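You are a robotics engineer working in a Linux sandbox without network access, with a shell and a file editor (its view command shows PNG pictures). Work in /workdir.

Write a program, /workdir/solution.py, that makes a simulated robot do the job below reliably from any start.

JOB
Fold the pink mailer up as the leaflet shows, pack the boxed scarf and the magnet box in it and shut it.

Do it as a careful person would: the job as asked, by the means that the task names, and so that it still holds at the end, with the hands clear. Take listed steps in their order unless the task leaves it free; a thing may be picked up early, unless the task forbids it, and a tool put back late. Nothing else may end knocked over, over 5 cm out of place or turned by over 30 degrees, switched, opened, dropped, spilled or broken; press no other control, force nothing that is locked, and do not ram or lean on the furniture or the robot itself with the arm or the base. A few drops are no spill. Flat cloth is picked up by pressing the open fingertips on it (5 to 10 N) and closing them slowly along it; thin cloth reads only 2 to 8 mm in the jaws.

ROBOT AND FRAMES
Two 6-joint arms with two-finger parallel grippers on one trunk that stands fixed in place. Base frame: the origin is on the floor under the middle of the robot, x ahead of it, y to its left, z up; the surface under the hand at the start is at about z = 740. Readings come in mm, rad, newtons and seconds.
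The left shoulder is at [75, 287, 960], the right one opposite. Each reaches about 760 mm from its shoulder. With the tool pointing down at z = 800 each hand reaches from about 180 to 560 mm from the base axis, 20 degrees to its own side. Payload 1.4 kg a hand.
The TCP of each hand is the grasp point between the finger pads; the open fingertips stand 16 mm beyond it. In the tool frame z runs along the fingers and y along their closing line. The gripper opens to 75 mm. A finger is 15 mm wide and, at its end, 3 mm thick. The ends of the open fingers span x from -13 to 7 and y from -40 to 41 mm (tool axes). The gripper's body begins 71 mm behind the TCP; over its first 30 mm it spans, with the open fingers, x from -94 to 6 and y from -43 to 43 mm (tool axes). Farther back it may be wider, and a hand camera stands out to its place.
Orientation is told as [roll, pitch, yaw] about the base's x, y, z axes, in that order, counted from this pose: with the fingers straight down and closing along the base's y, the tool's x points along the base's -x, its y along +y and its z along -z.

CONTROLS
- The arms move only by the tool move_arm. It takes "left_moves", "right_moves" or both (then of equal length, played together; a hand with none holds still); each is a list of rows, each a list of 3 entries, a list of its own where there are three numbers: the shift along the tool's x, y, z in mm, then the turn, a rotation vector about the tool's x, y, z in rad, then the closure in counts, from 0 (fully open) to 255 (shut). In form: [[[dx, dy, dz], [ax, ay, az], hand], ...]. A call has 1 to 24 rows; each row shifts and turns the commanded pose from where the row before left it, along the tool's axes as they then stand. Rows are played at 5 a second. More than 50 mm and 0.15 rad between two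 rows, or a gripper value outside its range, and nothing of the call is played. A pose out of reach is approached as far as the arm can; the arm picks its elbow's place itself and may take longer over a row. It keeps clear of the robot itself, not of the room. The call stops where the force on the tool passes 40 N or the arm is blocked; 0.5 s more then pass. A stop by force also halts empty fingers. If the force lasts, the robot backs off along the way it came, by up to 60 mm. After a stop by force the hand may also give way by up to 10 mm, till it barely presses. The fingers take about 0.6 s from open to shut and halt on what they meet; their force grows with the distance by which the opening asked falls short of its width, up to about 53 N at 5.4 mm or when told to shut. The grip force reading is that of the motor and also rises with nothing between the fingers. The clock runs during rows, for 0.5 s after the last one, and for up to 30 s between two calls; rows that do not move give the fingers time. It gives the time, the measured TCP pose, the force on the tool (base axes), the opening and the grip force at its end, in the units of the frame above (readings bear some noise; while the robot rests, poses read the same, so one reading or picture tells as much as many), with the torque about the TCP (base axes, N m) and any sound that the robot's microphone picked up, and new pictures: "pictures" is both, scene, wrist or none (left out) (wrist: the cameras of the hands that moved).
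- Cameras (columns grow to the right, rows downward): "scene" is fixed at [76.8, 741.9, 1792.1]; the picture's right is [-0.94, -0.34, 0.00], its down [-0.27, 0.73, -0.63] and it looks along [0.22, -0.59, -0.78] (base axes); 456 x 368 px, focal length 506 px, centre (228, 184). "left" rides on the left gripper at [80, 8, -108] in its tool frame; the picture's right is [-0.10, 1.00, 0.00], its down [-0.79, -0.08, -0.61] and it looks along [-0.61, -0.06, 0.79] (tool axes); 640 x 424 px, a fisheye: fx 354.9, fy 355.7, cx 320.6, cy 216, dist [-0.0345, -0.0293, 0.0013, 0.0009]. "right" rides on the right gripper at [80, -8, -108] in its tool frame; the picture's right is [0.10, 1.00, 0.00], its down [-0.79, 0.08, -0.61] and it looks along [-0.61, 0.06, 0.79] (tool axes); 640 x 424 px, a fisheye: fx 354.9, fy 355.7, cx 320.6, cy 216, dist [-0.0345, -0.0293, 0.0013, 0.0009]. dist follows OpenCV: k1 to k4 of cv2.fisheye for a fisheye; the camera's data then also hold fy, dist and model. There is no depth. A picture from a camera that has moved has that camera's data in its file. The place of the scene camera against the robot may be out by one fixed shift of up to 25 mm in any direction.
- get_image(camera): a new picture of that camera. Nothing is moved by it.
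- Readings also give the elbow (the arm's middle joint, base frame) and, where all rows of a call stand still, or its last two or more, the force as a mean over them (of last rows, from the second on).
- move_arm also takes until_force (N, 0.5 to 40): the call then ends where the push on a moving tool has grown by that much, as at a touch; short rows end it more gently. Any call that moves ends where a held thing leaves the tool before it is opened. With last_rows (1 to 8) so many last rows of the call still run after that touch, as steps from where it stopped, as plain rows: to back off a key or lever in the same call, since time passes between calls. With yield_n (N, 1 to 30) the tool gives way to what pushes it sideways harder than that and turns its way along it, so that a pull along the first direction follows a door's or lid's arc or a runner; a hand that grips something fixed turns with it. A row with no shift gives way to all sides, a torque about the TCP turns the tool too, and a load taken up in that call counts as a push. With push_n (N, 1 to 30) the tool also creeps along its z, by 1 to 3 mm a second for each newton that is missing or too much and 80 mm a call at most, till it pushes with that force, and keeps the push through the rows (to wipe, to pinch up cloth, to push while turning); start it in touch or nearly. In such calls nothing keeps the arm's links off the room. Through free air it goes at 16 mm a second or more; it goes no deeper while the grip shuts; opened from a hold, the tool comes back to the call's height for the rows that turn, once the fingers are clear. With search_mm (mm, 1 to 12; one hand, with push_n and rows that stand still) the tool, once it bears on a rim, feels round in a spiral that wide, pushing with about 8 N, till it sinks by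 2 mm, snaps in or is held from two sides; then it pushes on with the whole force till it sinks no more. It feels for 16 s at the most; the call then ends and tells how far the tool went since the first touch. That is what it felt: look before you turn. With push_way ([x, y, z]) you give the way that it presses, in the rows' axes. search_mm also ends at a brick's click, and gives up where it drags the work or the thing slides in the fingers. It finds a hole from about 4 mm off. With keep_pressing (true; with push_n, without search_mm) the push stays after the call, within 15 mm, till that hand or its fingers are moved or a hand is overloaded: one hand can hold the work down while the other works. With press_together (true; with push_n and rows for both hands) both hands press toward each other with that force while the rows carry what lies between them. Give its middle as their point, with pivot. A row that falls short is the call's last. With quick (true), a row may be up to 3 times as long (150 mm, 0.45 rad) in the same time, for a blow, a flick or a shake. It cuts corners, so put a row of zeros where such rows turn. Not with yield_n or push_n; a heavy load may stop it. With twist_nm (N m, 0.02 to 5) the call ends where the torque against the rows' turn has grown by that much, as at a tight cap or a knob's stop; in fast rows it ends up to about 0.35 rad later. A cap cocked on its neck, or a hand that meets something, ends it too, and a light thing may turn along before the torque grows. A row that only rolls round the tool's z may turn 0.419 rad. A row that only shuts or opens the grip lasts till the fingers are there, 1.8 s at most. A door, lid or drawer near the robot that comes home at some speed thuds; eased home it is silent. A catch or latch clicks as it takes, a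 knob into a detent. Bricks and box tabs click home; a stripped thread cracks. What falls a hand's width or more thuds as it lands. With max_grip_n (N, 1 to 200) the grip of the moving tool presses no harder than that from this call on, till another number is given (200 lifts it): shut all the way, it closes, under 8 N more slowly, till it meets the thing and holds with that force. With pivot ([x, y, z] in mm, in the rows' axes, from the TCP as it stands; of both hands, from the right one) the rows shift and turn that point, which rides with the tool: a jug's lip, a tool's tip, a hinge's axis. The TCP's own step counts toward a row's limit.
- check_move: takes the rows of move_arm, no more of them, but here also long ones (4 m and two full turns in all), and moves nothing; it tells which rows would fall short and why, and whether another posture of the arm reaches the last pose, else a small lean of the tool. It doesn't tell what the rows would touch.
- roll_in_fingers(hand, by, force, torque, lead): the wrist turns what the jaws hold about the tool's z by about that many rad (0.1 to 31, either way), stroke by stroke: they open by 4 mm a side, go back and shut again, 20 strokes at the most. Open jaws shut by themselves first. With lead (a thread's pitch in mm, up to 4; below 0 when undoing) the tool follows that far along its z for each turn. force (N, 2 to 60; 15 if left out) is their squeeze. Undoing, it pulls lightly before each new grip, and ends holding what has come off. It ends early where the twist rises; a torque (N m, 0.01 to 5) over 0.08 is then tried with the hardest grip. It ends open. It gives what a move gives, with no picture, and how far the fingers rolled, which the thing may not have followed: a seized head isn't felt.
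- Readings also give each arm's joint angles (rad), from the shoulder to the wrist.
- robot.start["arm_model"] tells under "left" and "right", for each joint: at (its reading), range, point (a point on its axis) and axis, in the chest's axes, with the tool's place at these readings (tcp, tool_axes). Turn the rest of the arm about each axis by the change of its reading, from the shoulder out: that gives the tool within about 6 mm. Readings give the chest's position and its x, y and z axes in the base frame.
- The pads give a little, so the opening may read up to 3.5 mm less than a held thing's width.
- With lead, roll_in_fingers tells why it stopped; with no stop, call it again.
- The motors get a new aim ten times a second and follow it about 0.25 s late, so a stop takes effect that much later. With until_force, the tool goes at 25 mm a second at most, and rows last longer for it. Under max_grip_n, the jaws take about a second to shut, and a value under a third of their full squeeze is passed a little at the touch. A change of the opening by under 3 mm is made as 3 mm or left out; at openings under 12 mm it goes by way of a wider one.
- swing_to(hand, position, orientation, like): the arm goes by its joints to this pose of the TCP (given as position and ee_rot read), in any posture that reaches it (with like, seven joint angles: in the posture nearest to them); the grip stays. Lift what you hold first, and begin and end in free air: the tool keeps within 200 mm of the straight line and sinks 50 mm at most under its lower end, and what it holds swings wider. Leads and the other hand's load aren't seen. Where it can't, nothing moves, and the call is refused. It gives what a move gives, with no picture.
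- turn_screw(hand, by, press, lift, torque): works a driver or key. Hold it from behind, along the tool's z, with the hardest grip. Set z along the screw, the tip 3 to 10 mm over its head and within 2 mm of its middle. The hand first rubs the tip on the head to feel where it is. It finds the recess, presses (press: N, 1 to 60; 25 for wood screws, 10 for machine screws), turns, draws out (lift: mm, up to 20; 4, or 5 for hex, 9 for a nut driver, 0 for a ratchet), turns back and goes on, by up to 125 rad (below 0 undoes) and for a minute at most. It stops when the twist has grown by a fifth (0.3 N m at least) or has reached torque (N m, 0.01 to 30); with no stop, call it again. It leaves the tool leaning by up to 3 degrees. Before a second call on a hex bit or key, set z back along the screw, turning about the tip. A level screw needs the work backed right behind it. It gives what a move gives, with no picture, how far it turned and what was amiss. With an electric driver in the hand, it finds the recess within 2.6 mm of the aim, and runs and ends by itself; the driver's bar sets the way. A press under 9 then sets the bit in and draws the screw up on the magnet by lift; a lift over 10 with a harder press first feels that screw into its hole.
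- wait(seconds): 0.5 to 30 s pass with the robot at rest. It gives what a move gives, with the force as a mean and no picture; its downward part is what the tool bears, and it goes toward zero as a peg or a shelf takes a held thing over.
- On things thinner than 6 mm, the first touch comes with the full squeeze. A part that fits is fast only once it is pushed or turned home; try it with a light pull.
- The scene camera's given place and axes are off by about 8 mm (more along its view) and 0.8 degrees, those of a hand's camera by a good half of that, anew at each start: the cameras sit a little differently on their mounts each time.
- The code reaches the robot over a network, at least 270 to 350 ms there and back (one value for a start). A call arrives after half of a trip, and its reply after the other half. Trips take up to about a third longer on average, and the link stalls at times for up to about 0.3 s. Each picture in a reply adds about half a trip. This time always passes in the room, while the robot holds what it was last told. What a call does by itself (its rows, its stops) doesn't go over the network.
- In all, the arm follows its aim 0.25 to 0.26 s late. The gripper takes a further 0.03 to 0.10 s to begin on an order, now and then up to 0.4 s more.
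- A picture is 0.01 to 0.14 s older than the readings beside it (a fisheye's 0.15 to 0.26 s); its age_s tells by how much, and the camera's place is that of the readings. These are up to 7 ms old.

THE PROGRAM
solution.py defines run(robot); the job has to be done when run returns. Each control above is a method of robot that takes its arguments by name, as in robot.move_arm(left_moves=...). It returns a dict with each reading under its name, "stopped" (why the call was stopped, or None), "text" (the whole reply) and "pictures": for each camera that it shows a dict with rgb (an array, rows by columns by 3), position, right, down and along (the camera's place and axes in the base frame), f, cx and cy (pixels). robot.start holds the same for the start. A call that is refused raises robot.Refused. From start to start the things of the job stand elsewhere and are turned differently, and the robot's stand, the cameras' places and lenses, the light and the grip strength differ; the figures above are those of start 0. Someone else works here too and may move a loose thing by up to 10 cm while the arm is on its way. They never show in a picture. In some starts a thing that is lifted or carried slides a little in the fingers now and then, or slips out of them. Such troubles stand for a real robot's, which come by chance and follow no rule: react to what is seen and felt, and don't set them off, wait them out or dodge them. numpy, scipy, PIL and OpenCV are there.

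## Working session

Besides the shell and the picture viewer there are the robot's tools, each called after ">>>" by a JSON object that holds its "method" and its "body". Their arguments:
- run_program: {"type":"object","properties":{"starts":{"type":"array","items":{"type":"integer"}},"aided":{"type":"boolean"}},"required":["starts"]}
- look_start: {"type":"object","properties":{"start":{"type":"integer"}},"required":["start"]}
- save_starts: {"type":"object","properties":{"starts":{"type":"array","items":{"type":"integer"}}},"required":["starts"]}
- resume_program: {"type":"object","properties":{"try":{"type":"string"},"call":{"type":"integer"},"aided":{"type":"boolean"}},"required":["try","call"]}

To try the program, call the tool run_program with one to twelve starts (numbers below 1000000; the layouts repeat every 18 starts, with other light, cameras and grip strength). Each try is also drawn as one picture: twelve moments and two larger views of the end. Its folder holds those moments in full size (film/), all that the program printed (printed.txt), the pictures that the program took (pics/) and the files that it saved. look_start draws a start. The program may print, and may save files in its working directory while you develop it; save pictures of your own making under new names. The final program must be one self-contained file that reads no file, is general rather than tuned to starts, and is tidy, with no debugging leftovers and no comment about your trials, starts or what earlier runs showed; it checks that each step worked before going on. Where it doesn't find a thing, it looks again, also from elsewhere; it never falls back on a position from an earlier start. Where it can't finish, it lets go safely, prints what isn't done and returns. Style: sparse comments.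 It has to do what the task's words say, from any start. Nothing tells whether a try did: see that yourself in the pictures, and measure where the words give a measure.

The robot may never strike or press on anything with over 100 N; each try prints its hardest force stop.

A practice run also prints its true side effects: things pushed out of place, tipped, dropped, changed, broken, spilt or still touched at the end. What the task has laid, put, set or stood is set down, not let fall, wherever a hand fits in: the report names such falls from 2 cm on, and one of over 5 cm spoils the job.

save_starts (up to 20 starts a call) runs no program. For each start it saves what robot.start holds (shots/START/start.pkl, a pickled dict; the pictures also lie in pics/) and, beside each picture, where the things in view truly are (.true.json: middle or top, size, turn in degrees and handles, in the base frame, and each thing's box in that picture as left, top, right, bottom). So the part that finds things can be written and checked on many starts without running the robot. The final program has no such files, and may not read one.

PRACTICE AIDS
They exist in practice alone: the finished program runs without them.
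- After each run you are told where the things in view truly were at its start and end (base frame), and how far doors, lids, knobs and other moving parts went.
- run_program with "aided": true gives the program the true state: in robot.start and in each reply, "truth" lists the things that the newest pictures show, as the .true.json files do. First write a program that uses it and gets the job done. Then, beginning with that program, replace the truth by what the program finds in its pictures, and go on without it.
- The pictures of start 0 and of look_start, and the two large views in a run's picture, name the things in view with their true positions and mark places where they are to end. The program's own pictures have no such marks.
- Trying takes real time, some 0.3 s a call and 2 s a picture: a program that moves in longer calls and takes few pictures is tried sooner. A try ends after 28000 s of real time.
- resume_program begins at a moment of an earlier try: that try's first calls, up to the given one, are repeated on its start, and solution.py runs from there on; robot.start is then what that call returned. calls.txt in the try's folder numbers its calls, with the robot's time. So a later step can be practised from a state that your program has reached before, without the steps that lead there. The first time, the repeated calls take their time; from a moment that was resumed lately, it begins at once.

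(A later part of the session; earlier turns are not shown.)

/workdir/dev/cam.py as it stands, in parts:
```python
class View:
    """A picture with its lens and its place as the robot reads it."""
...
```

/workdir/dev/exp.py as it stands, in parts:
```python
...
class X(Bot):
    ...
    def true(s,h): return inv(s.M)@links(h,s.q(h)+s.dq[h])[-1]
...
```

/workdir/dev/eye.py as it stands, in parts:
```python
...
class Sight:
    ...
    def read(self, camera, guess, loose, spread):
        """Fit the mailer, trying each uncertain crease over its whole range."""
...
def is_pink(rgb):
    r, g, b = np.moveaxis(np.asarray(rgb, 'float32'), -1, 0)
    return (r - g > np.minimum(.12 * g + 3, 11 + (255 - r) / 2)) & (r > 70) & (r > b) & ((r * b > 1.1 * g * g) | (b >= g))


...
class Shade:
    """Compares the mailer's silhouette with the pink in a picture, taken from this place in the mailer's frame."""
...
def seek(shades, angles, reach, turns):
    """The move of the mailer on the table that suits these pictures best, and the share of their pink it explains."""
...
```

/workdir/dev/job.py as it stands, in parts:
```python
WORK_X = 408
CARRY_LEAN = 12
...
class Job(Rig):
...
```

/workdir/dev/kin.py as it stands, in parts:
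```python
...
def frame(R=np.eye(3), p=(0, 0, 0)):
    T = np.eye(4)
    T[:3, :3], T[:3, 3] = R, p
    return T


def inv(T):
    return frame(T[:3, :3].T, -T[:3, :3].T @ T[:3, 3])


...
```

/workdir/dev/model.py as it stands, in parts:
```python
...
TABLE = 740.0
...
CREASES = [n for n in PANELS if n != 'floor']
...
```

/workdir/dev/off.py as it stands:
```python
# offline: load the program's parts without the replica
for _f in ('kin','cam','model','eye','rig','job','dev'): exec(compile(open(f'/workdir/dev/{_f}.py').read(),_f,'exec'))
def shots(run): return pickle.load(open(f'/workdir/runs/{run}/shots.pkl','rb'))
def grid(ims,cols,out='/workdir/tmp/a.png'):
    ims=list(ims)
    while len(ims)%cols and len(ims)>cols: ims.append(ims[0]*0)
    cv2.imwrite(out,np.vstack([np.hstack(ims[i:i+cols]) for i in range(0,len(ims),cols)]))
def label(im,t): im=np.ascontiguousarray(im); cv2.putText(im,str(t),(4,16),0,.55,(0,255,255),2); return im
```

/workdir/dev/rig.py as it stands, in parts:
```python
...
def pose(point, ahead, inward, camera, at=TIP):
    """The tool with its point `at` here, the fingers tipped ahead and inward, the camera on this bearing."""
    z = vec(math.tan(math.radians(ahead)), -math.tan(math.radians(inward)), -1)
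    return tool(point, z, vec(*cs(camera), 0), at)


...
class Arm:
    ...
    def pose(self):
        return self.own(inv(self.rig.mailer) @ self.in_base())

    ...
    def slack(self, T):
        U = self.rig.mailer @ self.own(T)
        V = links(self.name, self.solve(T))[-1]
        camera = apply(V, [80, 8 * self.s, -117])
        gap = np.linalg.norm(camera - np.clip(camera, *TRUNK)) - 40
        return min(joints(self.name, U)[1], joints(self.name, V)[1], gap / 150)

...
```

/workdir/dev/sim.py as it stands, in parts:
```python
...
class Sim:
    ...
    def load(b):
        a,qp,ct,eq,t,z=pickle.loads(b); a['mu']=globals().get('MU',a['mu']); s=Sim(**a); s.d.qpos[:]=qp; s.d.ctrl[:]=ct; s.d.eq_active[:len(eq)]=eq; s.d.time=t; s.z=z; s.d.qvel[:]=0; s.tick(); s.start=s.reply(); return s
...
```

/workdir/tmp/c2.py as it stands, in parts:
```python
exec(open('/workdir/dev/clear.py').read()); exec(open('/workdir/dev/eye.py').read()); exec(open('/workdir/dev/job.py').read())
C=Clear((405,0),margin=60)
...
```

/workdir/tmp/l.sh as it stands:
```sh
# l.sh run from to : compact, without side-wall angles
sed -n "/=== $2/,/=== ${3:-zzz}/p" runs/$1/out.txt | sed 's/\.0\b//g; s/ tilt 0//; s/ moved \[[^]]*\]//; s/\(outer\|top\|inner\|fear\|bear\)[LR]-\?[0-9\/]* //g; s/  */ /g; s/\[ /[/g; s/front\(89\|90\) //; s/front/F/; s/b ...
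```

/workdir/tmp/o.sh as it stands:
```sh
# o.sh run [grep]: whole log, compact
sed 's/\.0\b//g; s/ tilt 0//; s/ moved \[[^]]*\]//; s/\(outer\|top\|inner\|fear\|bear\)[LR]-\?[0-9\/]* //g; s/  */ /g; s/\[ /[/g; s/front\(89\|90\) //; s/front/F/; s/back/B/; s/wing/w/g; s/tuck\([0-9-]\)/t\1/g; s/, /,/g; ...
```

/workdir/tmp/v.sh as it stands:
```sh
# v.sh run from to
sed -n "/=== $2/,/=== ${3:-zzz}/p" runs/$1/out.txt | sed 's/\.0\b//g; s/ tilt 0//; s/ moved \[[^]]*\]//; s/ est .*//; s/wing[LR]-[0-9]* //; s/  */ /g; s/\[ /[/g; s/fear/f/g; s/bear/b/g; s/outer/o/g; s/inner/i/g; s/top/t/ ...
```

```bash
cd /workdir && W=200 sh tmp/v.sh 039_start16 s_front | head -60; echo; W=200 sh tmp/v.sh 039_start12 s_front | head -70
```

```text
=== s_F call 125 t 247 fR-24 front90 fL-6 bR-12 B78 bL-5 wingL-23
 127 r look 128/144 tip [-15.1 61. 22. ] fR-24 F90 fL-6 bR-12 B78 bL-5 M [412,-87] 7
 133 l look 268/306 tip [9. 197.7 115.5] fR-24 F90 fL-6 bR-12 B78 bL-5 M [412,-87] 7
 135 l look 145/167 tip [-84.5 156.1 30.7] fR-24 F90 fL-6 bR-12 B78 bL-5 M [412,-87] 7
 142 l swept tip [-42.1 56.5 22. ] o 0 g 37.4 F [0,0.1,-1.2] fR-24 F76 fL172 bR-12 B78 bL-5 M [413,-87] 6
 146 l look 326/384 tip [-5.1 186.4 116.9] fR-24 F76 fL103 bR-12 B78 bL-5 M [413,-87] 6
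 148 l look 102/122 tip [74.8 152.7 20.2] fR-24 F76 fL103 bR-12 B78 bL-5 M [414,-87] 6
 155 l swept tip [43.1 55.9 23.3] o 0 g 37.1 F [-2.2,2.4,3.9] fR-24 F76 fL103 bR-12 B71 bL155 M [414,-86] 6
 159 l look 330/389 tip [9.8 187.3 122.3] fR-24 F76 fL103 bR-12 B71 bL92 M [414,-86] 6
=== s_ears1 call 164 t 329 fR-24 F76 fL103 bR-12 B71 bL92 wingL-23
 166 l look 190/218 tip [-22.3 45.3 19.3] fR-24 F76 fL103 bR-12 B71 bL92 M [414,-86] 6
 172 r look 218/271 WRONG fL103/90 tip [8.7 195.3 123. ] fR-24 F76 fL90 bR-12 B71 bL92 M [414,-86] 6
 174 r nudged tip [-54.6 74.4 43. ] o 0 g 37.5 F [-4.9,-0.9,2] fR12 F92 fL90 bR-12 B71 bL92 M [414,-86] 6
 177 r look 256/302 WRONG fL103/90 fR-21/3 tip [3.9 189.7 121.2] fR3 F90 fL90 bR-12 B71 bL92 M [415,-87] 6
 179 r look 126/176 WRONG fL103/90 fR-21/3 tip [-95.8 140.4 29.7] fR3 F90 fL90 bR-12 B71 bL92 M [415,-87] 6
 186 r swept tip [-41.7 57.8 21.7] o 0 g 36.9 F [5.8,-1.5,-3.9] fR144 F80 fL90 bR-12 B71 bL92 M [415,-87] 6
 190 r look 225/266 WRONG fL101/90 tip [6. 189.3 118.8] fR85 F80 fL90 bR-12 B71 bL92 M [415,-87] 6
 192 r look 141/157 WRONG fL101/90 tip [-78.6 152.7 28.7] fR85 F80 fL90 bR-12 B71 bL92 M [415,-87] 6
 200 r swept tip [-43.2 56.2 22.8] o 0 g 37.2 F [3.9,-1.1,-4.1] fR150 F78 fL90 bR-12 B71 bL92 M [416,-87] 6
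 204 r look 260/301 WRONG fL99/90 tip [0.7 186.9 121.8] fR89 F78 fL90 bR-12 B71 bL92 M [416,-88] 6
 206 r nudged tip [39.7 110.2 124.2] o 0 g 37.2 F [8.8,0.3,-0.3] fR89 F78 fL90 bR-12 B92 bL92 wingR7 lid5 M [416,-88] 6
 209 r look 256/306 WRONG fL98/90 tip [-2.7 181.5 120.8] fR89 F78 fL90 bR-12 B87 bL92 M [416,-88] 6
 211 r look 92/108 WRONG fL98/90 tip [91.8 150.7 39.2] fR89 F78 fL90 bR-12 B87 bL92 M [416,-88] 6
 220 r swept tip [42.3 56.3 22.2] o 0 g 37 F [-5.1,-1.5,1.8] fR89 F78 fL86 bR113 B38 bL92 M [419,-88] 7
 224 r look 186/318 WRONG fL97/86 bR70/58 tip [-2.5 185.7 112.6] fR89 F78 fL86 bR58 B53 bL92 M [420,-89] 8
 226 r nudged tip [53.4 116.1 119.2] o 0 g 37 F [9.9,0.3,0.3] fR89 F78 fL86 bR58 B91 bL92 wingR2 M [420,-89] 7
 229 r look 234/278 WRONG fL94/86 tip [6.4 189.3 117.8] fR89 F78 fL86 bR58 B74 bL92 M [420,-89] 7
 231 r look 90/102 WRONG fL94/86 tip [91.8 165.4 29. ] fR89 F78 fL86 bR58 B74 bL92 M [420,-89] 7
 238 r swept tip [42.3 55.1 23.7] o 0 g 37.4 F [-6.6,-2.5,3.6] fR89 F78 fL84 bR103 B28 bL92 M [421,-89] 8
 242 r look 121/296 NOTFOUND WRONG fL94/84 B80/40 bR70/58 tip [4.8 190. 116.8] fR89 F79 fL84 bR58 back40 bL92 M [421,-89] 8
 244 r look 224/296 WRONG fL99/84 bR70/58 tip [-37.9 200.8 161.8] fR89 F79 fL84 bR58 B40 bL92 M [421,-89] 8
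 246 r nudged tip [50.5 114.5 120.4] o 0 g 37 F [9.2,0.1,0.6] fR89 F79 fL83 bR59 B91 bL92 wingR3 M [422,-90] 8
 249 r look 246/311 WRONG fL107/83 tip [2.6 191.7 120.1] fR89 F79 fL83 bR59 B61 bL92 M [422,-90] 8
 251 r nudged tip [50. 115.7 119.4] o 0 g 37.3 F [9.7,0.2,-0.1] fR89 F79 fL83 bR59 B91 bL92 wingR3 M [422,-90] 8
 254 r look 240/306 WRONG fL109/83 tip [4.4 190.4 117.6] fR89 F79 fL83 bR59 B61 bL92 M [422,-90] 8
 256 r nudged tip [49.6 114. 120.4] o 0 g 37.2 F [9.7,-0.6,-0.6] fR89 F79 fL83 bR59 B92 bL92 wingR3 M [422,-90] 8
 259 r look 236/302 WRONG fL111/82 tip [3.2 189.1 118.2] fR89 F79 fL82 bR59 B61 bL92 M [422,-90] 8
 261 r nudged tip [49.5 114.5 120.2] o 0 g 37.4 F [9.8,-0.9,-0.8] fR89 F79 fL82 bR59 B92 bL92 wingR3 M [423,-91] 8
 264 r look 234/302 WRONG fL111/82 tip [4. 189.5 118.4] fR89 F79 fL82 bR59 B61 bL92 M [423,-91] 8
 266 r nudged tip [49.2 114.6 120.6] o 0 g 37.1 F [8.9,0.3,0.4] fR89 F79 fL82 bR59 B92 bL92 wingR3 M [423,-91] 8
TraceB (most recent call last):
 File "solution.py",line 1622,in harness
 try: job = cls(robot); body(job)
 ~~~~^^^^^
 File "solution.py",line 1654,in body
 f(j); j.mark(f.__name__)
 ~^^^
 File "solution.py",line 1634,in s_ears2
 def s_ears2(j): w = j.arms[j.first].other; j.hold_floor(w.other); j.fold_ears(w,84)
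 ~~~~~~~~~~~^^^^^^^
 File "solution.py",line 1148,in fold_ears
 raise Trouble('the ears would not stay folded in')
<run_path>.Trouble: the ears would not stay folded in

=== s_F call 141 t 285 fR-22 front90 bR-14 B75 bL-6 wingL-16
 143 r look 144/168 WRONG fL-8/-1 tip [-18.6 49.2 21.6] fR-22 F90 bR-14 B75 bL-6 M [403,-29] 1
 149 l look 307/352 tip [4.4 194. 116.8] fR-22 F90 bR-14 B75 bL-6 M [403,-28] 1
 151 l look 134/178 tip [-81.8 151.1 27.7] fR-22 F90 bR-14 B75 bL-6 M [403,-28] 1
 157 l swept tip [-42.7 56.6 21.4] o 0 g 40.6 F [2.3,-1,-1] fR-22 F80 fL171 bR-14 B75 bL-6 M [404,-28] 1
 161 l look 345/405 tip [-1.4 188.8 116.5] fR-22 F78 fL101 bR-14 B75 bL-6 M [404,-28] 1
 163 l nudged tip [43.9 109.3 121.6] o 0 g 40.4 F [8.4,-0.7,-1.1] fR-22 F78 fL101 bR-14 B69 bL-6 M [404,-28] 1
 166 l look 326/376 tip [-8.4 183.8 119.8] fR-22 F78 fL101 bR-14 B69 bL-6 M [404,-28] 1
 168 l nudged tip [44.1 109.2 121.2] o 0 g 40.2 F [7.8,0.1,-0.4] fR-22 F78 fL101 bR-13 B67 bL-6 lid-2 M [405,-28] 1
 171 l look 322/376 tip [-7.7 186.5 120.3] fR-22 F78 fL101 bR-13 B67 bL-6 lid-2 M [405,-27] 1
 173 l nudged tip [45.7 109.2 120.8] o 0 g 40 F [7.4,-1,0.2] fR-22 F78 fL101 bR-12 B66 bL-6 lid-2 M [405,-27] 1
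 176 l look 314/359 tip [-6.3 186.1 120. ] fR-22 F78 fL101 bR-12 B66 bL-6 lid-2 M [405,-27] 1
 178 l nudged tip [44.9 110.7 120.8] o 0 g 40 F [6.5,0.3,-1.4] fR-22 F78 fL101 bR-11 B66 bL-6 lid-2 M [406,-27] 1
 181 l look 318/369 tip [-8.2 186.9 120.4] fR-22 F78 fL101 bR-11 B66 bL-6 lid-2 M [406,-27] 1
 183 l nudged tip [45.9 110.6 120.9] o 0 g 40.7 F [8.8,-0.6,-1] fR-22 F78 fL101 bR-11 B66 bL-6 lid-2 M [406,-27] 1
 186 l look 324/374 tip [-6.3 187.1 119.7] fR-22 F78 fL101 bR-11 B66 bL-6 lid-2 M [406,-27] 1
 188 l nudged tip [45.7 110.6 121.1] o 0 g 40.1 F [8.9,-0.2,-0.2] fR-22 F78 fL101 bR-11 B66 bL-6 lid-2 M [406,-27] 1
 191 l look 324/368 WRONG wingL-10/-16 tip [-8.6 187.2 120. ] fR-22 F78 fL101 bR-11 B66 bL-6 lid-2 M [406,-26] 1
 193 l nudged tip [44.2 111.8 119.6] o 0 g 39.9 F [7.7,-0.8,-0.9] fR-22 F78 fL101 bR-11 B66 bL-6 lid-2 M [407,-26] 1
 196 l look 318/366 WRONG wingL-9/-16 tip [-7.4 187.2 119.3] fR-22 F78 fL101 bR-11 B66 bL-6 lid-2 M [407,-26] 1
 198 l nudged tip [44.6 112.3 119.9] o 0 g 40 F [8.8,-0.3,-1.1] fR-22 F78 fL101 bR-11 B66 bL-6 lid-2 M [407,-26] 1
 201 l look 318/367 WRONG wingL-9/-16 tip [-7. 187.5 120.1] fR-22 F78 fL101 bR-11 B66 bL-6 lid-2 M [407,-26] 1
 203 l nudged tip [43. 111.9 120.4] o 0 g 39.7 F [8.7,-1.1,-2.2] fR-22 F78 fL101 bR-11 B66 bL-6 lid-2 M [407,-26] 1
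 206 l look 324/373 WRONG wingL-9/-16 tip [-7.2 187.9 121.5] fR-22 F78 fL101 bR-11 B66 bL-6 lid-2 M [407,-26] 1
 208 l nudged tip [45. 111.7 121.1] o 0 g 40 F [-0.8,1.1,-2.7] fR-22 F78 fL101 bR-11 B66 bL-6 lid-2 M [408,-26] 1
 211 l look 327/374 WRONG wingL-11/-16 tip [-8. 188.2 119.8] fR-22 F78 fL101 bR-11 B66 bL-6 lid-2 M [408,-26] 1
 213 l nudged tip [43.7 111.5 121.5] o 0 g 39.6 F [7.2,-0.1,0.6] fR-22 F78 fL101 bR-11 B66 bL-6 lid-2 M [408,-25] 1
TraceB (most recent call last):
 File "solution.py",line 1622,in harness
 try: job = cls(robot); body(job)
 ~~~~^^^^^
 File "solution.py",line 1654,in body
 f(j); j.mark(f.__name__)
 ~^^^
 File "solution.py",line 1633,in s_ears1
 def s_ears1(j): w = j.arms[j.first]; j.hold_floor(w.other); j.fold_ears(w); j.park(w); j.unhold(w.other)
 ~~~~~~~~~~~^^^
 File "solution.py",line 1148,in fold_ears
 raise Trouble('the ears would not stay folded in')
<run_path>.Trouble: the ears would not stay folded in
```

```bash
cd /workdir && for s in 0 1 2 3 7 9 10 13; do echo "-- $s"; grep '===' runs/039_start$s/out.txt | cut -c1-40 | tr '\n' ' ' | sed 's/=== s_//g; s/call //g; s/ front[^ ]*//g; s/ back[0-9][^ ]*//g; s/ [a-z]*[LR]-\?[0-9]*//g' | cut -c1-330; echo; done; W=170 sh tmp/o.sh 042_start1 | tail -75
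```

```text
-- 0
survey 9 t 11  back 58 t 115 115 t 236 fear ears1 153 t 320 fear ears2 205 t 442 side1 267 t 556 side2 317 t 654 seat 330 t 679 === PACK FAILED the magnet box could not pack 449 t 904 centre 471 t 939 fear wings 488 t 969 crease 506 t 1004 fea tuck 527 t 1043 in 556 t 1106 shut 569 t 1142 

-- 1
survey 25 t 38  back 71 t 135 125 t 252 ears1 168 t 350 ears2 222 t 474 side1 272 t 565 side2 330 t 679 seat 343 t 704 pack 403 t 804 centre 425 t 837 fron wings 442 t 868 crease 460 t 903 fron tuck 481 t 942 in 513 t 1014 shut 526 t 1055 

-- 2
survey 9 t 10  back 55 t 108 113 t 226 fear ears1 158 t 325 fear ears2 212 t 448 fear side1 262 t 536 side2 303 t 611 seat 316 t 636 === PACK FAILED the magnet box could not pack 379 t 759 centre 400 t 790 fear wings 417 t 819 crease 435 t 853 fear tuck 456 t 892 in 486 t 956  

-- 3
survey 25 t 39  back 86 t 161  139 t 276 fron ears1 184 t 378 ears2 236 t 500 side1 311 t 637 side2 361 t 734 seat 374 t 760 pack 435 t 862 centre 456 t 894 fron wings 473 t 924 crease 491 t 958 fron tuck 512 t 997 in 545 t 1073 shut 558 t 1109 

-- 7
survey 9 t 11  back 55 t 113 109 t 228 fear ears1 147 t 310 ears2 197 t 429 side1 259 t 540 inner side2 307 t 630 inner seat 320 t 655 === PACK FAILED the boxed scarf is nowhe pack 369 t 743 centre 392 t 778 inne wings 409 t 808 inner crease 427 t 844 inne tuck 448 t 882 in 478 t 947 shut 491 t 982 

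-- 9
survey 9 t 10  back 53 t 111 106 t 225 fear ears1 144 t 306 fear ears2 195 t 424 side1 259 t 546 side2 321 t 661 seat 334 t 685 pack 392 t 780 centre 414 t 813 fear wings 431 t 843 crease 449 t 876 fear tuck 470 t 914 in 500 t 981  shut 513 t 1014 

-- 10
survey 25 t 37  back 70 t 131 126 t 247 fear ears1 189 t 388 fear ears2 243 t 509 side1 296 t 600 fear side2 355 t 716 fear seat 368 t 740 pack 426 t 834 centre 449 t 868 fea wings 466 t 897 fear crease 484 t 930 fea tuck 505 t 967 in 535 t 1029 

-- 13
survey 25 t 39  back 74 t 140 129 t 257 fear ears1 185 t 383 fear ears2 238 t 506 side1 292 t 600 fear side2 338 t 689 fear seat 351 t 714 pack 409 t 810 centre 430 t 842 fea wings 447 t 872 fear crease 465 t 907 fea tuck 486 t 946 in 515 t 1010 shut 528 t 1044 fear 

resumed /workdir/runs/039_start1/states.pkl s_pack
 407 l look 176/188 WRONG tip [-38.3 85.4 86.1] B89 lid-18 M [435,26] -7 e[438. 23.] -8
 412 l wall held tip [-33.2 83.3 45.3] o 8.8 g 56 F [-2.7,1.4,3.5] B89 lid-18 M [435,24] -6
=== s_centre call 417 t 824 B89 lid-18
 419 r look 173/218 WRONG tip [5.4 186.7 124.4] B89 lid-18 M [394,0] 1 e[390. -2.] 0
 421 r look 88/132 tip [78.1 145.6 155.4] B89 lid-18 M [394,1] 1 e[392. -1.] 1
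 424 r clamped tip [60.2 107.7 124. ] o 2.4 g 29 F [-0.9,-0.4,-0.6] B91 wR-2 lid-6 M [394,1] 1
 426 r w tip [28. 80.8 127.4] o 2.4 g 29 F [-3.9,-3.3,-2.4] B91 wR78 lid-7 M [393,3] 2
 430 r look 116/156 tip [20.2 125.9 169.5] B91 wR40 lid-14 M [394,1] 1 e[391. -4.] 1
 432 r look 84/116 WRONG tip [66.6 145.4 126.4] B91 wR40 lid-14 M [393,1] 1 e[390. -2.] 1
 436 r creased 100 tip [58.3 65.3 130.4] o 45.4 g 0 F [5.3,-1.4,-1] B91 wR108 lid-18 M [393,3] 2
 438 r creased 170 tip [69.4 46.7 129.4] o 8.2 g 2 F [3.7,-2.2,1.1] B90 wR170 lid-13 M [395,8] 2
 442 r look 125/167 WRONG wR50/100 FALLBACK tip [59.2 135.5 130.8] B90 wR100 lid-16 M [395,8] 2 e[393. 2.] 2
 444 r look 178/232 tip [7.3 189.5 120.8] B90 wR100 lid-16 M [394,7] 2 e[391. 2.] 2
=== s_w1 call 445 t 884 B90 wR100 lid-16
 448 r look 188/224 tip [-36.2 84.2 83.2] B90 wR100 lid-16 M [394,7] 2 e[394. 6.] 1
 453 r wall held tip [-32.3 84.7 48. ] o 8.8 g 55 F [0.4,1.2,3.8] B90 wR100 lid-16 M [394,8] 2
 458 l look 182/204 tip [-6.4 194.1 118.9] B90 wR100 lid-16 M [394,8] 2 e[395. 4.] 1
 460 l look 109/130 tip [67.8 145.6 152.5] B90 wR100 lid-16 M [394,8] 2 e[397. 5.] 1
 463 l clamped tip [57.2 108.2 119.6] o 2.4 g 28 F [6.7,1.4,-0.2] B91 wR100 lid-7 M [395,8] 2
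 465 l w tip [25.5 83.6 124.4] o 2.4 g 29 F [-3,3.5,-1.6] B91 wL78 wR100 lid-7 M [395,10] 2 tilt 1
 469 l look 83/103 tip [14.6 127.7 165. ] B91 wL40 wR100 lid-14 M [395,10] 2 e[397. 7.] 0
 471 l look 92/102 tip [60.9 142.4 122.2] B91 wL40 wR100 lid-14 M [395,10] 2 e[397. 8.] 1
 475 l creased 100 tip [59.1 64.7 131.6] o 46.6 g 0 F [5.5,2.1,-0.9] B91 wL108 wR100 lid-18 M [396,9] 2 tilt 1
 477 l creased 170 tip [70.5 46.6 130. ] o 6.6 g 2 F [-8.2,4.1,0.5] B91 wL172 wR100 lid-12 M [399,5] 1 tilt 1
 481 l look 114/133 tip [56.4 133.5 134.2] B90 wL102 wR100 lid-16 M [399,5] 1 e[399. 5.] -0
 483 l look 180/193 tip [6.4 188.7 120.4] B90 wL102 wR100 lid-16 M [399,5] 1 e[398. 3.] -0
=== s_w2 call 484 t 959 B90 wL102 wR100 lid-16
 486 l look 49/54 tip [99.3 87.7 224. ] B90 wL102 wR100 lid-16 M [398,6] 1 e[398. 2.] -0
 488 l tuck held tip [91. 41.5 191.8] o 2.2 g 55 F [-11.1,1.3,0.9] B90 wL102 wR100 lid-15 t-2 M [398,6] 1
 490 l tuck tip [52.9 40.7 165.6] o 2.2 g 55 F [0.6,4.8,4.5] B90 wL102 wR100 lid-16 t95 M [397,3] 2
 494 l look 94/96 tip [13.8 78.9 219.9] B90 wL102 wR100 lid-13 t50 M [396,8] 2 e[399. 3.] 1
=== s_tuck call 499 t 991 B90 wL102 wR100 lid-13 t50
 502 r look 241/264 tip [-10.8 90.8 82.6] B90 wL102 wR100 lid-13 t50 M [396,8] 2 e[398. 6.] 1
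 510 r ridge tip [-9.6 87.6 62.3] o 6.2 g 0 F [-2.7,-3.7,21.9] B90 wL102 wR100 lid-13 t50 M [396,8] 2
 512 l look 108/118 tip [69.4 16.7 225. ] B90 wL102 wR100 lid-13 t50 M [396,8] 2 e[399. 8.] 0
 516 l fork -5 82 off [4.8 -2.8 1.7] tip [52.6 -34.8 183.6] o 42 g 0 F [7.3,-3.6,4.1] B90 wL102 wR100 lid-3 t77 M [397,9] 2
 520 l fork 44 90 off [-0.9 -1.2 0. ] tip [-23.6 -33.2 117.9] o 48.2 g 0 F [0.7,-0.7,1.1] B91 wL102 wR100 lid49 t80 M [397,9] 2
 524 l fork 49 113 off [-0.2 -0.3 -0. ] tip [-13.7 -32.3 100.1] o 48.4 g 1 F [-6.6,4.9,2.7] B90 wL102 wR100 lid54 t109 M [397,10] 2
 525 r look 84/100 tip [-7.9 88. 64. ] B90 wL102 wR100 lid54 t109 M [397,10] 2 e[399. 11.] 1
 529 l fork 49 113 off [2.2 -2.1 0.3] tip [-11.2 -34.1 100.5] o 48.2 g 1 F [0.1,-2.2,-0.4] B90 wL102 wR100 lid54 t115 M [398,10] 2
 530 r look 91/104 tip [-8.1 87.9 64.2] B90 wL102 wR100 lid54 t115 M [398,10] 2 e[400. 11.] 1
 535 l fork 58 113 off [2.1 1.2 0.4] tip [-12.8 -30.8 88.2] o 51.7 g 2 F [-2.9,-0.6,5.7] B90 wL102 wR100 lid55 t116 M [398,10] 2
 ! 538 stopped in row 3 (left hand): the held thing left the tool
 542 l fork 69 106 off [4.9 0.1 1. ] tip [-16.8 -31.9 81.2] o 48.7 g 3 F [-5.6,3.8,2.3] B90 wL101 wR100 lid65 t114 M [400,11] 2
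 544 l lowered tip [-53. -1.8 65. ] o 64.7 g 1 F [5.3,-3.9,-0.4] B90 wL101 wR100 lid82 t97 M [400,11] 2
 546 l home tip [-54.7 0.6 50.2] o 64.6 g 0 F [-3.8,2.5,15.3] B90 wL101 wR100 lid92 t88 M [400,11] 2
 551 l look 144/157 WRONG lid86/92 tip [0.4 198.4 121.7] B91 wL101 wR100 lid92 t88 M [401,11] 2 e[400. 9.] 1
 556 r gap 4.7 11.8 RESYNC
 559 r look 150/179 WRONG lid85/91 tip [-1.6 190.3 118.7] B91 wL101 wR100 lid91 t88 M [400,8] 1 e[400. 5.] 0
=== s_in call 561 t 1127 B91 wL101 wR100 lid91 t88
```

```bash
cd /workdir && cat > tmp/t1.py <<'E'
exec(open('/workdir/dev/off.py').read())
class R: start={'left_position':[262,75,1008],'left_ee_rot':[0,0,0],'left_opening':75,'right_position':[285,-174,1007],'right_ee_rot':[0,0,0],'right_opening':75}
j=Job(R)
for X in (385,395,408,425,440):
  for z in (7,25,92,108):
    row=[]
    for Y in (-130,-100,-80,-60,-40,0,40,80,130):
        j.mailer=frame(p=(X,Y,TABLE)); row.append('%5.2f'%j.left.slack(pose((4,0,z),4,CARRY_LEAN,90)))
    print(X,z,*row)
E
python tmp/t1.py; for s in 0 7 9; do W=175 sh tmp/l.sh 039_start$s s_seat s_pack | head -32; done
```

```text
385 7  0.01  0.25  0.40  0.55  0.70  0.96  1.03  1.08  1.01
385 25 -0.01  0.23  0.38  0.53  0.68  0.91  0.97  1.02  1.01
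385 92 -0.14  0.09  0.24  0.39  0.53  0.70  0.76  0.80  0.83
385 108 -0.18  0.05  0.20  0.34  0.48  0.65  0.70  0.74  0.77
395 7 -0.05  0.18  0.34  0.49  0.63  0.91  1.01  1.06  0.99
395 25 -0.07  0.16  0.32  0.47  0.61  0.89  0.95  1.00  0.99
395 92 -0.19  0.03  0.18  0.33  0.47  0.68  0.74  0.78  0.81
395 108 -0.24 -0.01  0.14  0.28  0.42  0.63  0.68  0.72  0.75
408 7 -0.13  0.10  0.25  0.40  0.54  0.81  0.97  1.03  0.98
408 25 -0.15  0.08  0.23  0.38  0.52  0.79  0.92  0.97  0.98
408 92 -0.27 -0.05  0.10  0.24  0.38  0.64  0.71  0.75  0.79
408 108 -0.31 -0.09  0.05  0.20  0.33  0.59  0.66  0.70  0.73
425 7 -0.24 -0.01  0.14  0.28  0.42  0.69  0.93  0.98  0.96
425 25 -0.25 -0.03  0.12  0.26  0.40  0.66  0.88  0.93  0.96
425 92 -0.38 -0.15 -0.01  0.13  0.26  0.52  0.67  0.72  0.75
425 108 -0.42 -0.20 -0.06  0.08  0.22  0.47  0.62  0.66  0.70
440 7 -0.33 -0.11  0.03  0.17  0.31  0.57  0.81  0.95  0.94
440 25 -0.35 -0.13  0.01  0.15  0.29  0.55  0.78  0.89  0.94
440 92 -0.47 -0.25 -0.11  0.02  0.16  0.41  0.63  0.68  0.72
440 108 -0.51 -0.29 -0.15 -0.02  0.11  0.36  0.58  0.63  0.67
=== s_seat call 330 t 679 B89 wL-15 lid-19
 q 1.00 332 l find boxed scarf [387.2 274.1 756.2] 62 true [385. 270. 749.] 62 in box [-2.3 363.6 9. ]
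 q 1.00 335 l find boxed scarf [386.9 273.3 757.3] 62 true [385. 270. 749.] 62 in box [-2.3 363.6 9. ]
 q 1.00 337 l find boxed scarf [387.9 270.6 757.9] 62 true [385. 270. 749.] 62 in box [-2.3 363.6 9. ]
 342 l gripped tip [-1.9 364.4 4. ] o 52.4 g 29.7 F [-0.8,0.2,2.4] B89 wL-15 lid-19 M [419,-92] 5
 346 l look 43/69 WRONG tip [-0.7 -1.8 80.9] B89 wL-15 lid-19 M [419,-92] 5 e[422. -92.] 5
 351 l down tip [0.3 2.1 7.8] o 52.4 g 29.7 F [-8.6,9.4,5] B89 wL-15 lid-19 M [419,-92] 5
 356 l look 62/69 WRONG tip [3.9 0.6 78. ] B89 wL-15 lid-19 M [418,-92] 6 e[423. -96.] 5
 357 l inside boxed scarf tip [3.9 0.6 78. ] o 60.4 g 0.1 F [4.3,-4.1,-2.5] B89 wL-15 lid-19 M [418,-92] 6
 inside 0.7142857142857143 [78.5 80.3 92.7]
 q 0.47 362 r find magnet box [397.9 -142.5 805. ] 96 true [381. -399. 748.] 91 in box [-68.9 -301.5 8. ]
 q -0.03 365 r find magnet box true [381. -399. 748.] 91 in box [-68.9 -301.5 8. ]
 q 0.35 368 r find magnet box true [381. -399. 748.] 91 in box [-68.9 -301.5 8. ]
 q 0.10 371 l find magnet box true [381. -399. 748.] 91 in box [-68.9 -301.5 8. ]
 q 0.91 374 r find magnet box [381.6 -404.2 756.6] 91 true [381. -399. 748.] 91 in box [-68.9 -301.5 8. ]
 q 0.91 377 r find magnet box [381.9 -402.4 755.8] 91 true [381. -399. 748.] 91 in box [-68.9 -301.5 8. ]
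 q 1.00 379 r find magnet box [381.5 -401.1 754.4] 91 true [381. -399. 748.] 91 in box [-68.9 -301.5 8. ]
 384 r gripped tip [-69.3 300.2 1.2] o 44.7 g 25.6 F [-0.8,0.2,3.1] B89 wL-15 lid-19 M [418,-92] 6
 388 r look 56/66 WRONG tip [6. 5.5 83.5] B89 wL-15 lid-19 M [418,-92] 6 e[421. -92.] 5
 393 r down tip [0.8 -2.2 23.1] o 44.7 g 25 F [2.1,-0.1,6.3] B89 wL-15 lid-19 M [418,-92] 6
 397 r look 58/73 WRONG tip [2.3 5.7 81.9] B89 wL-15 lid-19 M [419,-92] 6 e[420. -85.] 6
 398 r inside magnet box tip [2.3 5.7 81.9] o 52.7 g 0.1 F [1.7,1,-2.1] B89 wL-15 lid-19 M [419,-92] 6
 inside 0.06349206349206349 [187.4 154.4 124.9]
 q -0.09 403 r find magnet box true [420. -93. 769.] 95 in box [0.9 -1.1 29. ]
 q 0.91 406 l find magnet box [418.4 -82.4 773.2] 95 true [420. -93. 769.] 95 in box [0.9 -1.1 29. ]
 q 1.00 409 l find magnet box [426. -92.7 775.9] 94 true [420. -93. 769.] 95 in box [0.9 -1.1 29. ]
 q 0.17 412 l find magnet box true [420. -93. 769.] 95 in box [0.9 -1.1 29. ]
 ! 413 left hand out of reach,approached as far as the arm can: row 5 (row 5: the arm can't take that pose from this posture; short by 10 mm and 0 rad)
 q -0.01 415 r find magnet box true [420. -93. 769.] 95 in box [0.9 -1.1 29. ]
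 q 0.91 418 l find magnet box [417. -82.5 774. ] 94 true [420. -93. 769.] 95 in box [0.9 -1.1 29. ]
 q 1.00 421 l find magnet box [425.4 -93.8 775.5] 94 true [420. -93. 769.] 95 in box [0.9 -1.1 29. ]
 q -0.04 424 l find magnet box true [420. -93. 769.] 95 in box [0.9 -1.1 29. ]
=== s_seat call 320 t 655 B89 wL-14 lid-17
 q 1.00 322 l find boxed scarf [426.1 229.4 755.5] 116 true [431. 229. 749.] 116 in box [-0.9 376.3 9. ]
 q 1.00 324 l find boxed scarf [425.2 227.6 754.3] 116 true [431. 229. 749.] 116 in box [-0.9 376.3 9. ]
 q 1.00 327 l find boxed scarf [425.3 225.1 755.6] 116 true [431. 229. 749.] 116 in box [-0.9 376.3 9. ]
 331 l gripped tip [2.6 371.9 1.5] o 52.4 g 30.2 F [4.8,0,3.8] B89 wL-14 lid-17 M [445,-147] 2
 335 l look 46/110 NOTFOUND WRONG tip [6.6 -1.9 86.6] B89 wL-14 lid-17 M [452,-172] 4 e[441. -147.] 3
 340 l down tip [7.1 -4.1 39. ] o 52.6 g 31.2 F [-7.5,9.7,4.4] B89 wL-14 lid-17 M [448,-169] 6
 344 l look 113/142 WRONG tip [8.2 29.1 64.4] B89 wL-14 lid-17 M [447,-168] 6 e[437. -174.] 6
 345 l inside boxed scarf tip [8.2 29.1 64.4] o 60.6 g 0.1 F [1.1,-0.9,-3.2] B89 wL-14 lid-17 M [447,-168] 6
 inside 0.14285714285714285 [80.1 78.8 85.5]
 q 0.00 350 l find boxed scarf true [456. -149. 752.] 95 in box [10.9 18. 12. ]
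 q 0.01 353 r find boxed scarf true [456. -149. 752.] 95 in box [10.9 18. 12. ]
 q 0.00 356 l find boxed scarf true [456. -149. 752.] 95 in box [10.9 18. 12. ]
 q -0.04 359 r find boxed scarf true [456. -149. 752.] 95 in box [10.9 18. 12. ]
 q -0.04 362 l find boxed scarf true [456. -149. 752.] 95 in box [10.9 18. 12. ]
 q -0.49 365 r find boxed scarf true [456. -149. 752.] 95 in box [10.9 18. 12. ]
=== PACK FAILED the boxed scarf is nowhere to be seen
=== s_pack call 369 t 743 B89 wL-14 lid-17
=== s_seat call 334 t 685 B89 wR-22 lid-18
 q 1.00 336 l find boxed scarf [462.7 417.9 767.4] 121 true [460. 415. 749.] 120 in box [9.5 327.1 9. ]
 q 1.00 338 l find boxed scarf [461.8 413.9 757.5] 121 true [460. 415. 749.] 120 in box [9.5 327.1 9. ]
 q 1.00 341 l find boxed scarf [460.4 413.1 756.2] 121 true [460. 415. 749.] 120 in box [9.5 327.1 9. ]
 345 l gripped tip [13.7 331.6 2.3] o 52.4 g 26.1 F [-0.3,0.5,2.3] B89 wR-22 lid-18 M [422,90] -5
 349 l look 27/64 NOTFOUND tip [4.5 -2.8 87.8] B89 wR-22 lid-18 M [422,90] -5 e[423. 83.] -4
 354 l down tip [-1.4 -0.5 8.3] o 52.4 g 26.1 F [-0.5,1.2,6.7] B89 wR-22 lid-18 M [422,90] -5
 358 l look 78/96 tip [4.7 10.2 71.7] B89 wR-22 lid-18 M [422,90] -5 e[413. 74.] -4
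 359 l inside boxed scarf tip [4.7 10.2 71.7] o 60.5 g 0.1 F [0.7,0,-2.9] B89 wR-22 lid-18 M [422,90] -5
 inside 0.9047619047619048 [75.2 82.2 94.7]
 q 1.00 364 r find magnet box [400.9 -254.8 754.1] 97 true [408. -241. 748.] 98 in box [14.9 -331. 8. ]
 q 1.00 366 r find magnet box [403.9 -251.5 755.4] 97 true [408. -241. 748.] 98 in box [14.9 -331. 8. ]
 q 1.00 369 r find magnet box [405.9 -250.4 756.2] 97 true [408. -241. 748.] 98 in box [14.9 -331. 8. ]
 374 r gripped tip [10.3 325.4 3.6] o 44.5 g 25.8 F [2.9,0,4.6] B89 wR-22 lid-18 M [422,90] -5
 378 r look 20/70 NOTFOUND tip [1. -0.8 82.8] B89 wR-22 lid-18 M [422,90] -5 e[413. 74.] -4
 383 r down tip [2.9 2.2 29.8] o 44.5 g 26.1 F [0.5,1.7,7.8] B89 wR-22 lid-18 M [419,89] -6
 387 r look 72/82 tip [-7.6 2.7 63.3] B89 wR-22 lid-17 M [414,88] -7 e[427. 81.] -8
 388 r inside magnet box tip [-7.6 2.7 63.3] o 52.7 g 0.1 F [3.9,5.4,-2] B89 wR-22 lid-17 M [414,88] -7
 inside 0.9206349206349206 [150.7 130.7 110.1]
=== s_pack call 392 t 780 B89 wR-22 lid-17
```

```bash
cd /workdir && cat tmp/nf.py; python tmp/nf.py '0[34][0129]_*'; cat > tmp/t2.py <<'E'
import os; os.environ['OMP_NUM_THREADS']=os.environ['OPENBLAS_NUM_THREADS']='1'
exec(open('/workdir/dev/off.py').read()); cv2.setNumThreads(1)
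import json
def one(s):
    st=pickle.load(open(f'/workdir/shots/{s}/start.pkl','rb')); M=frame(p=(WORK_X,0,TABLE))
    views=[View(p) for p in st['pictures'].values()]
    move,sh=seek([Shade(v,inv(M)@v.pose) for v in views],dict.fromkeys(CREASES,0.),210,(-24,0,24)); M=M@move
    f=glob.glob(f'/workdir/shots/{s}/pics/*scene*.true.json')[0]; J=json.load(open(f)); J=J if isinstance(J,list) else J.get('things',J)
    t=[t for t in J if t['name']=='pink mailer'][0]
    return f"{s} {sh:.2f} {M[:2,3]-t['centre'][:2]} {math.degrees(math.asin(M[1,0]))-t['yaw']-90:.0f}"
import multiprocessing as mp
with mp.get_context('fork').Pool(2) as P: print(' | '.join(P.map(one,range(18))))
E
python tmp/t2.py
```

```text
import sys
exec(open('/workdir/dev/off.py').read())
import collections
D=collections.defaultdict(list)
for r in sorted(sum([glob.glob('/workdir/runs/'+g) for g in sys.argv[1:]],[])):
    for z in shots(r.split('/')[-1]):
        if 'found' in z: D[z['by'][-1]].append((z['fit']['hits'].sum()/z['fit']['shown'].sum(),z['found'],r.split('/')[-1].replace('_start','/'),z['n']))
for k,v in D.items():
    v.sort(); print(f'{k:12} n{len(v):3} med {np.median([t[0] for t in v]):.2f} notfound {sum(not t[1] for t in v)} |',' '.join(f'{t[0]:.2f}@{t[2]}:{t[3]}' for t in v[:3]))
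0 0.70 [-1.  5.] 0 | 1 0.65 [ 4. -2.] 2 | 2 0.68 [-7.5  4.5] 0 | 3 0.19 [22.  7.] 0 | 4 0.66 [ -4. -16.] 1 | 5 0.33 [ 1. -3.] -5 | 6 0.16 [ -9. -13.] 1 | 7 0.54 [-12.  -8.] 3 | 8 0.71 [-8.5 -4. ] 1 | 9 0.69 [  3.  -14.5] 1 | 10 0.44 [26.5 -0.5] -1 | 11 0.63 [-3. 20.] 2 | 12 0.33 [9.5 6. ] 0 | 13 0.52 [ 5.  11.5] 0 | 14 0.43 [3.5 3. ] -1 | 15 0.59 [10.  -3.5] -1 | 16 0.49 [ 9.5 26. ] 1 | 17 0.69 [-2.  1.] 0Traceback (most recent call last):
  File "/workdir/tmp/nf.py", line 6, in <module>
    for z in shots(r.split('/')[-1]):
             ~~~~~^^^^^^^^^^^^^^^^^^
  File "<string>", line 3, in shots
FileNotFoundError: [Errno 2] No such file or directory: '/workdir/runs/040_start0/shots.pkl'
```

```bash
cd /workdir && python tmp/nf.py '039_*' '041_*' '042_*'; cat > tmp/t3.py <<'E'
exec(open('/workdir/dev/off.py').read())
ims=[]
for s in (3,6,5,12):
    st=pickle.load(open(f'/workdir/shots/{s}/start.pkl','rb'))
    for c in ('scene','left'):
        im=np.asarray(st['pictures'][c]['rgb']); m=is_pink(im)
        ims+= [cv2.resize(im[...,::-1],(320,220)), cv2.resize(np.dstack([m*255]*3).astype('uint8'),(320,220))]
grid(ims,4)
E
python tmp/t3.py
```

```text
calibrate    n 20 med 0.89 notfound 0 | 0.63@039/7:8 0.83@039/13:7 0.87@039/16:7
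hold         n 39 med 0.85 notfound 0 | 0.57@039/12:28 0.57@039/10:72 0.70@039/16:73
pry          n 84 med 0.83 notfound 0 | 0.70@039/12:103 0.71@039/13:82 0.72@039/3:93
scoop_ear    n 20 med 0.85 notfound 0 | 0.65@039/12:107 0.75@039/7:75 0.76@039/16:91
let_go       n 30 med 0.83 notfound 1 | 0.40@039/2:107 0.68@039/12:119 0.69@039/0:109
pinch_ear    n 10 med 0.86 notfound 0 | 0.85@039/1:109 0.85@039/0:99 0.85@039/13:113
inspect      n199 med 0.85 notfound 9 | 0.16@039/2:499 0.22@039/2:497 0.25@039/2:501
sweep_ear    n 48 med 0.86 notfound 0 | 0.72@039/16:179 0.75@039/12:151 0.79@039/0:125
raise_side   n 32 med 0.86 notfound 0 | 0.78@039/1:302 0.79@039/0:293 0.80@039/3:339
over_ridge   n 26 med 0.91 notfound 0 | 0.79@039/2:438 0.81@039/1:463 0.81@039/0:245
take_wall    n 20 med 0.92 notfound 0 | 0.78@039/9:395 0.84@039/7:250 0.84@042/1:448
place        n 28 med 0.81 notfound 3 | 0.28@039/9:378 0.42@039/7:335 0.43@039/9:349
fold_wings   n 32 med 0.79 notfound 0 | 0.61@039/3:458 0.64@039/10:452 0.66@039/13:432
crease_wings n 32 med 0.84 notfound 0 | 0.66@039/1:458 0.68@039/7:425 0.71@039/13:462
fold_tuck    n 20 med 0.67 notfound 1 | 0.43@039/13:477 0.52@039/2:447 0.54@039/1:480
tuck_in      n 21 med 0.79 notfound 4 | 0.13@039/3:514 0.33@039/1:503 0.41@039/13:508
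shut_lid     n 16 med 0.66 notfound 5 | 0.03@039/2:488 0.08@039/9:502 0.12@039/10:537
push_blank   n 32 med 0.82 notfound 0 | 0.54@039/3:85 0.61@039/12:75 0.62@039/12:85
start_wing   n  8 med 0.71 notfound 0 | 0.67@041/1:421 0.67@042/1:421 0.67@041/1:430
crease_wing  n  8 med 0.76 notfound 0 | 0.72@042/1:432 0.73@041/1:432 0.74@041/1:481
```

View /workdir/tmp/a.png

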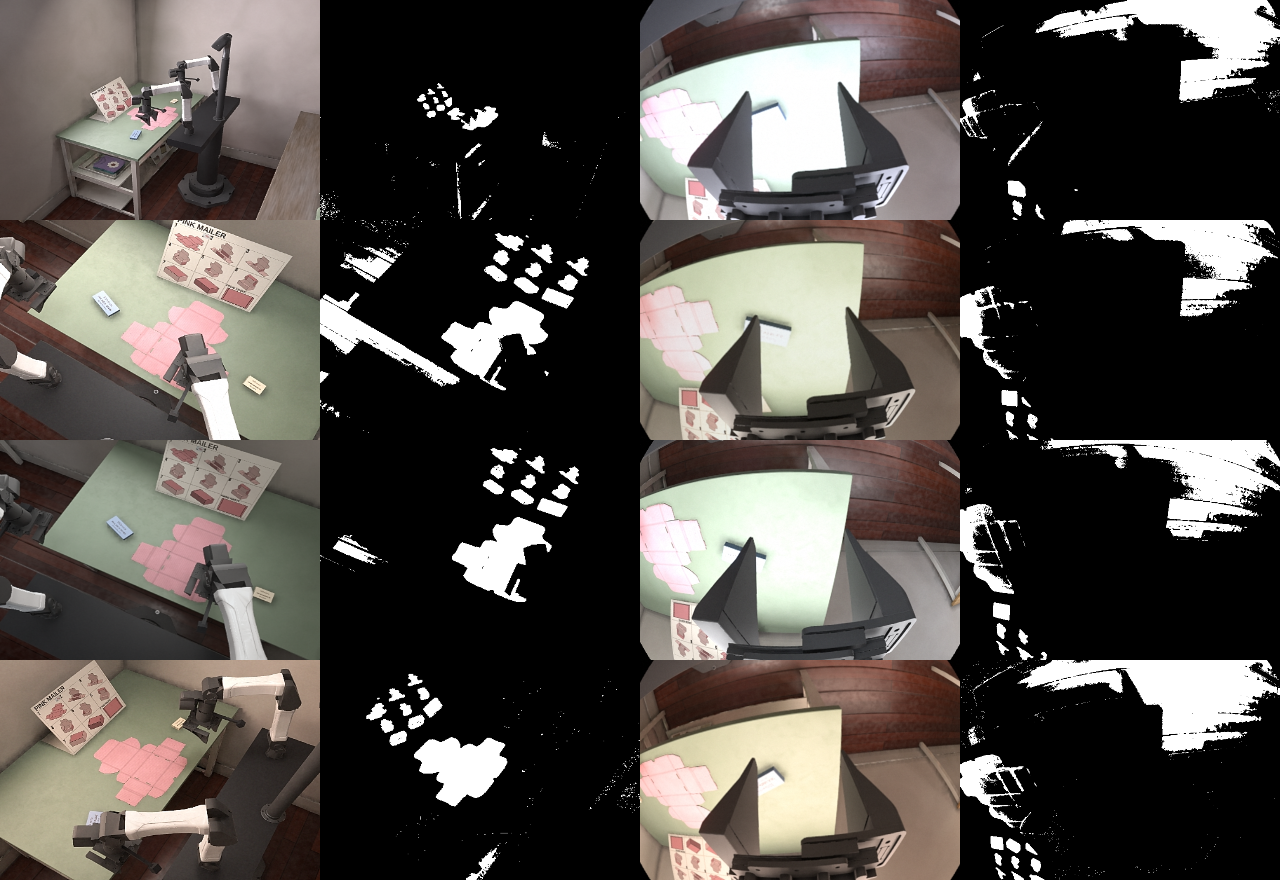

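```bash
cd /workdir && cp dev/job.py tmp/job_pre43.py && cp dev/rig.py tmp/rig_pre43.py && python - <<'E'
s=open('dev/eye.py').read()
old="    return (r - g > np.minimum(.12 * g + 3, 11 + (255 - r) / 2)) & (r > 70) & (r > b) & ((r * b > 1.1 * g * g) | (b >= g))"
new="    reddish = (r - g > np.minimum(.12 * g + 3, 11 + (255 - r) / 2)) & (r > 70) & (r + 3 > b)\n    return reddish & ((r * b > 1.1 * g * g) | (b > .9 * g))"
assert old in s; open('dev/eye.py','w').write(s.replace(old,new))
E
python tmp/t2.py; python tmp/t3.py; cat tmp/sp.py
```

```text
0 0.68 [-1.  5.] 0 | 1 0.64 [ 2.5 -2. ] 1 | 2 0.68 [-7.5  4.5] 0 | 3 0.18 [22.  7.] 0 | 4 0.65 [ -4. -13.] 1 | 5 0.34 [ 1. -3.] -5 | 6 0.16 [ -9. -13.] 1 | 7 0.68 [-12.  -2.] 2 | 8 0.70 [-8.5 -4. ] 1 | 9 0.68 [  3.  -14.5] 1 | 10 0.43 [26.5 -0.5] -1 | 11 0.63 [-3.  21.5] 2 | 12 0.36 [5.  7.5] 0 | 13 0.51 [ 3.5 10. ] 0 | 14 0.41 [3.5 3. ] -1 | 15 0.56 [10.  -3.5] -1 | 16 0.48 [ 9.5 26. ] 1 | 17 0.67 [-2.   2.5] 0
import os; os.environ['OMP_NUM_THREADS']=os.environ['OPENBLAS_NUM_THREADS']='1'
exec(open('/workdir/dev/off.py').read()); cv2.setNumThreads(1)
Z=[(r[-7:],z) for r in sorted(glob.glob('/workdir/runs/039_*')) for z in shots(r.split('/')[-1]) if 'item' in z]
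def one(i):
    r,z=Z[i]; view=View(z['pic']); U,q=spot(view,z['base'],gripper_mask(view,z['lens'],z['opening']),ITEMS[z['item']],z['around'],z['reach'])
    d=np.linalg.norm(U[:2,3]-z['things'][z['item']]['centre'][:2]); return r,z['n'],z['item'][:5],round(z['q'],2),round(q,2),round(d),round(U[2,3]-z['around'][2])
import multiprocessing as mp
with mp.get_context('fork').Pool(2) as P: R=P.map(one,range(len(Z)))
print(len(R),'dz range of good',min(r[6] for r in R if r[5]<30),max(r[6] for r in R if r[5]<30)); [print(*r) for r in R if r[4]<.9 or r[5]>30]
```

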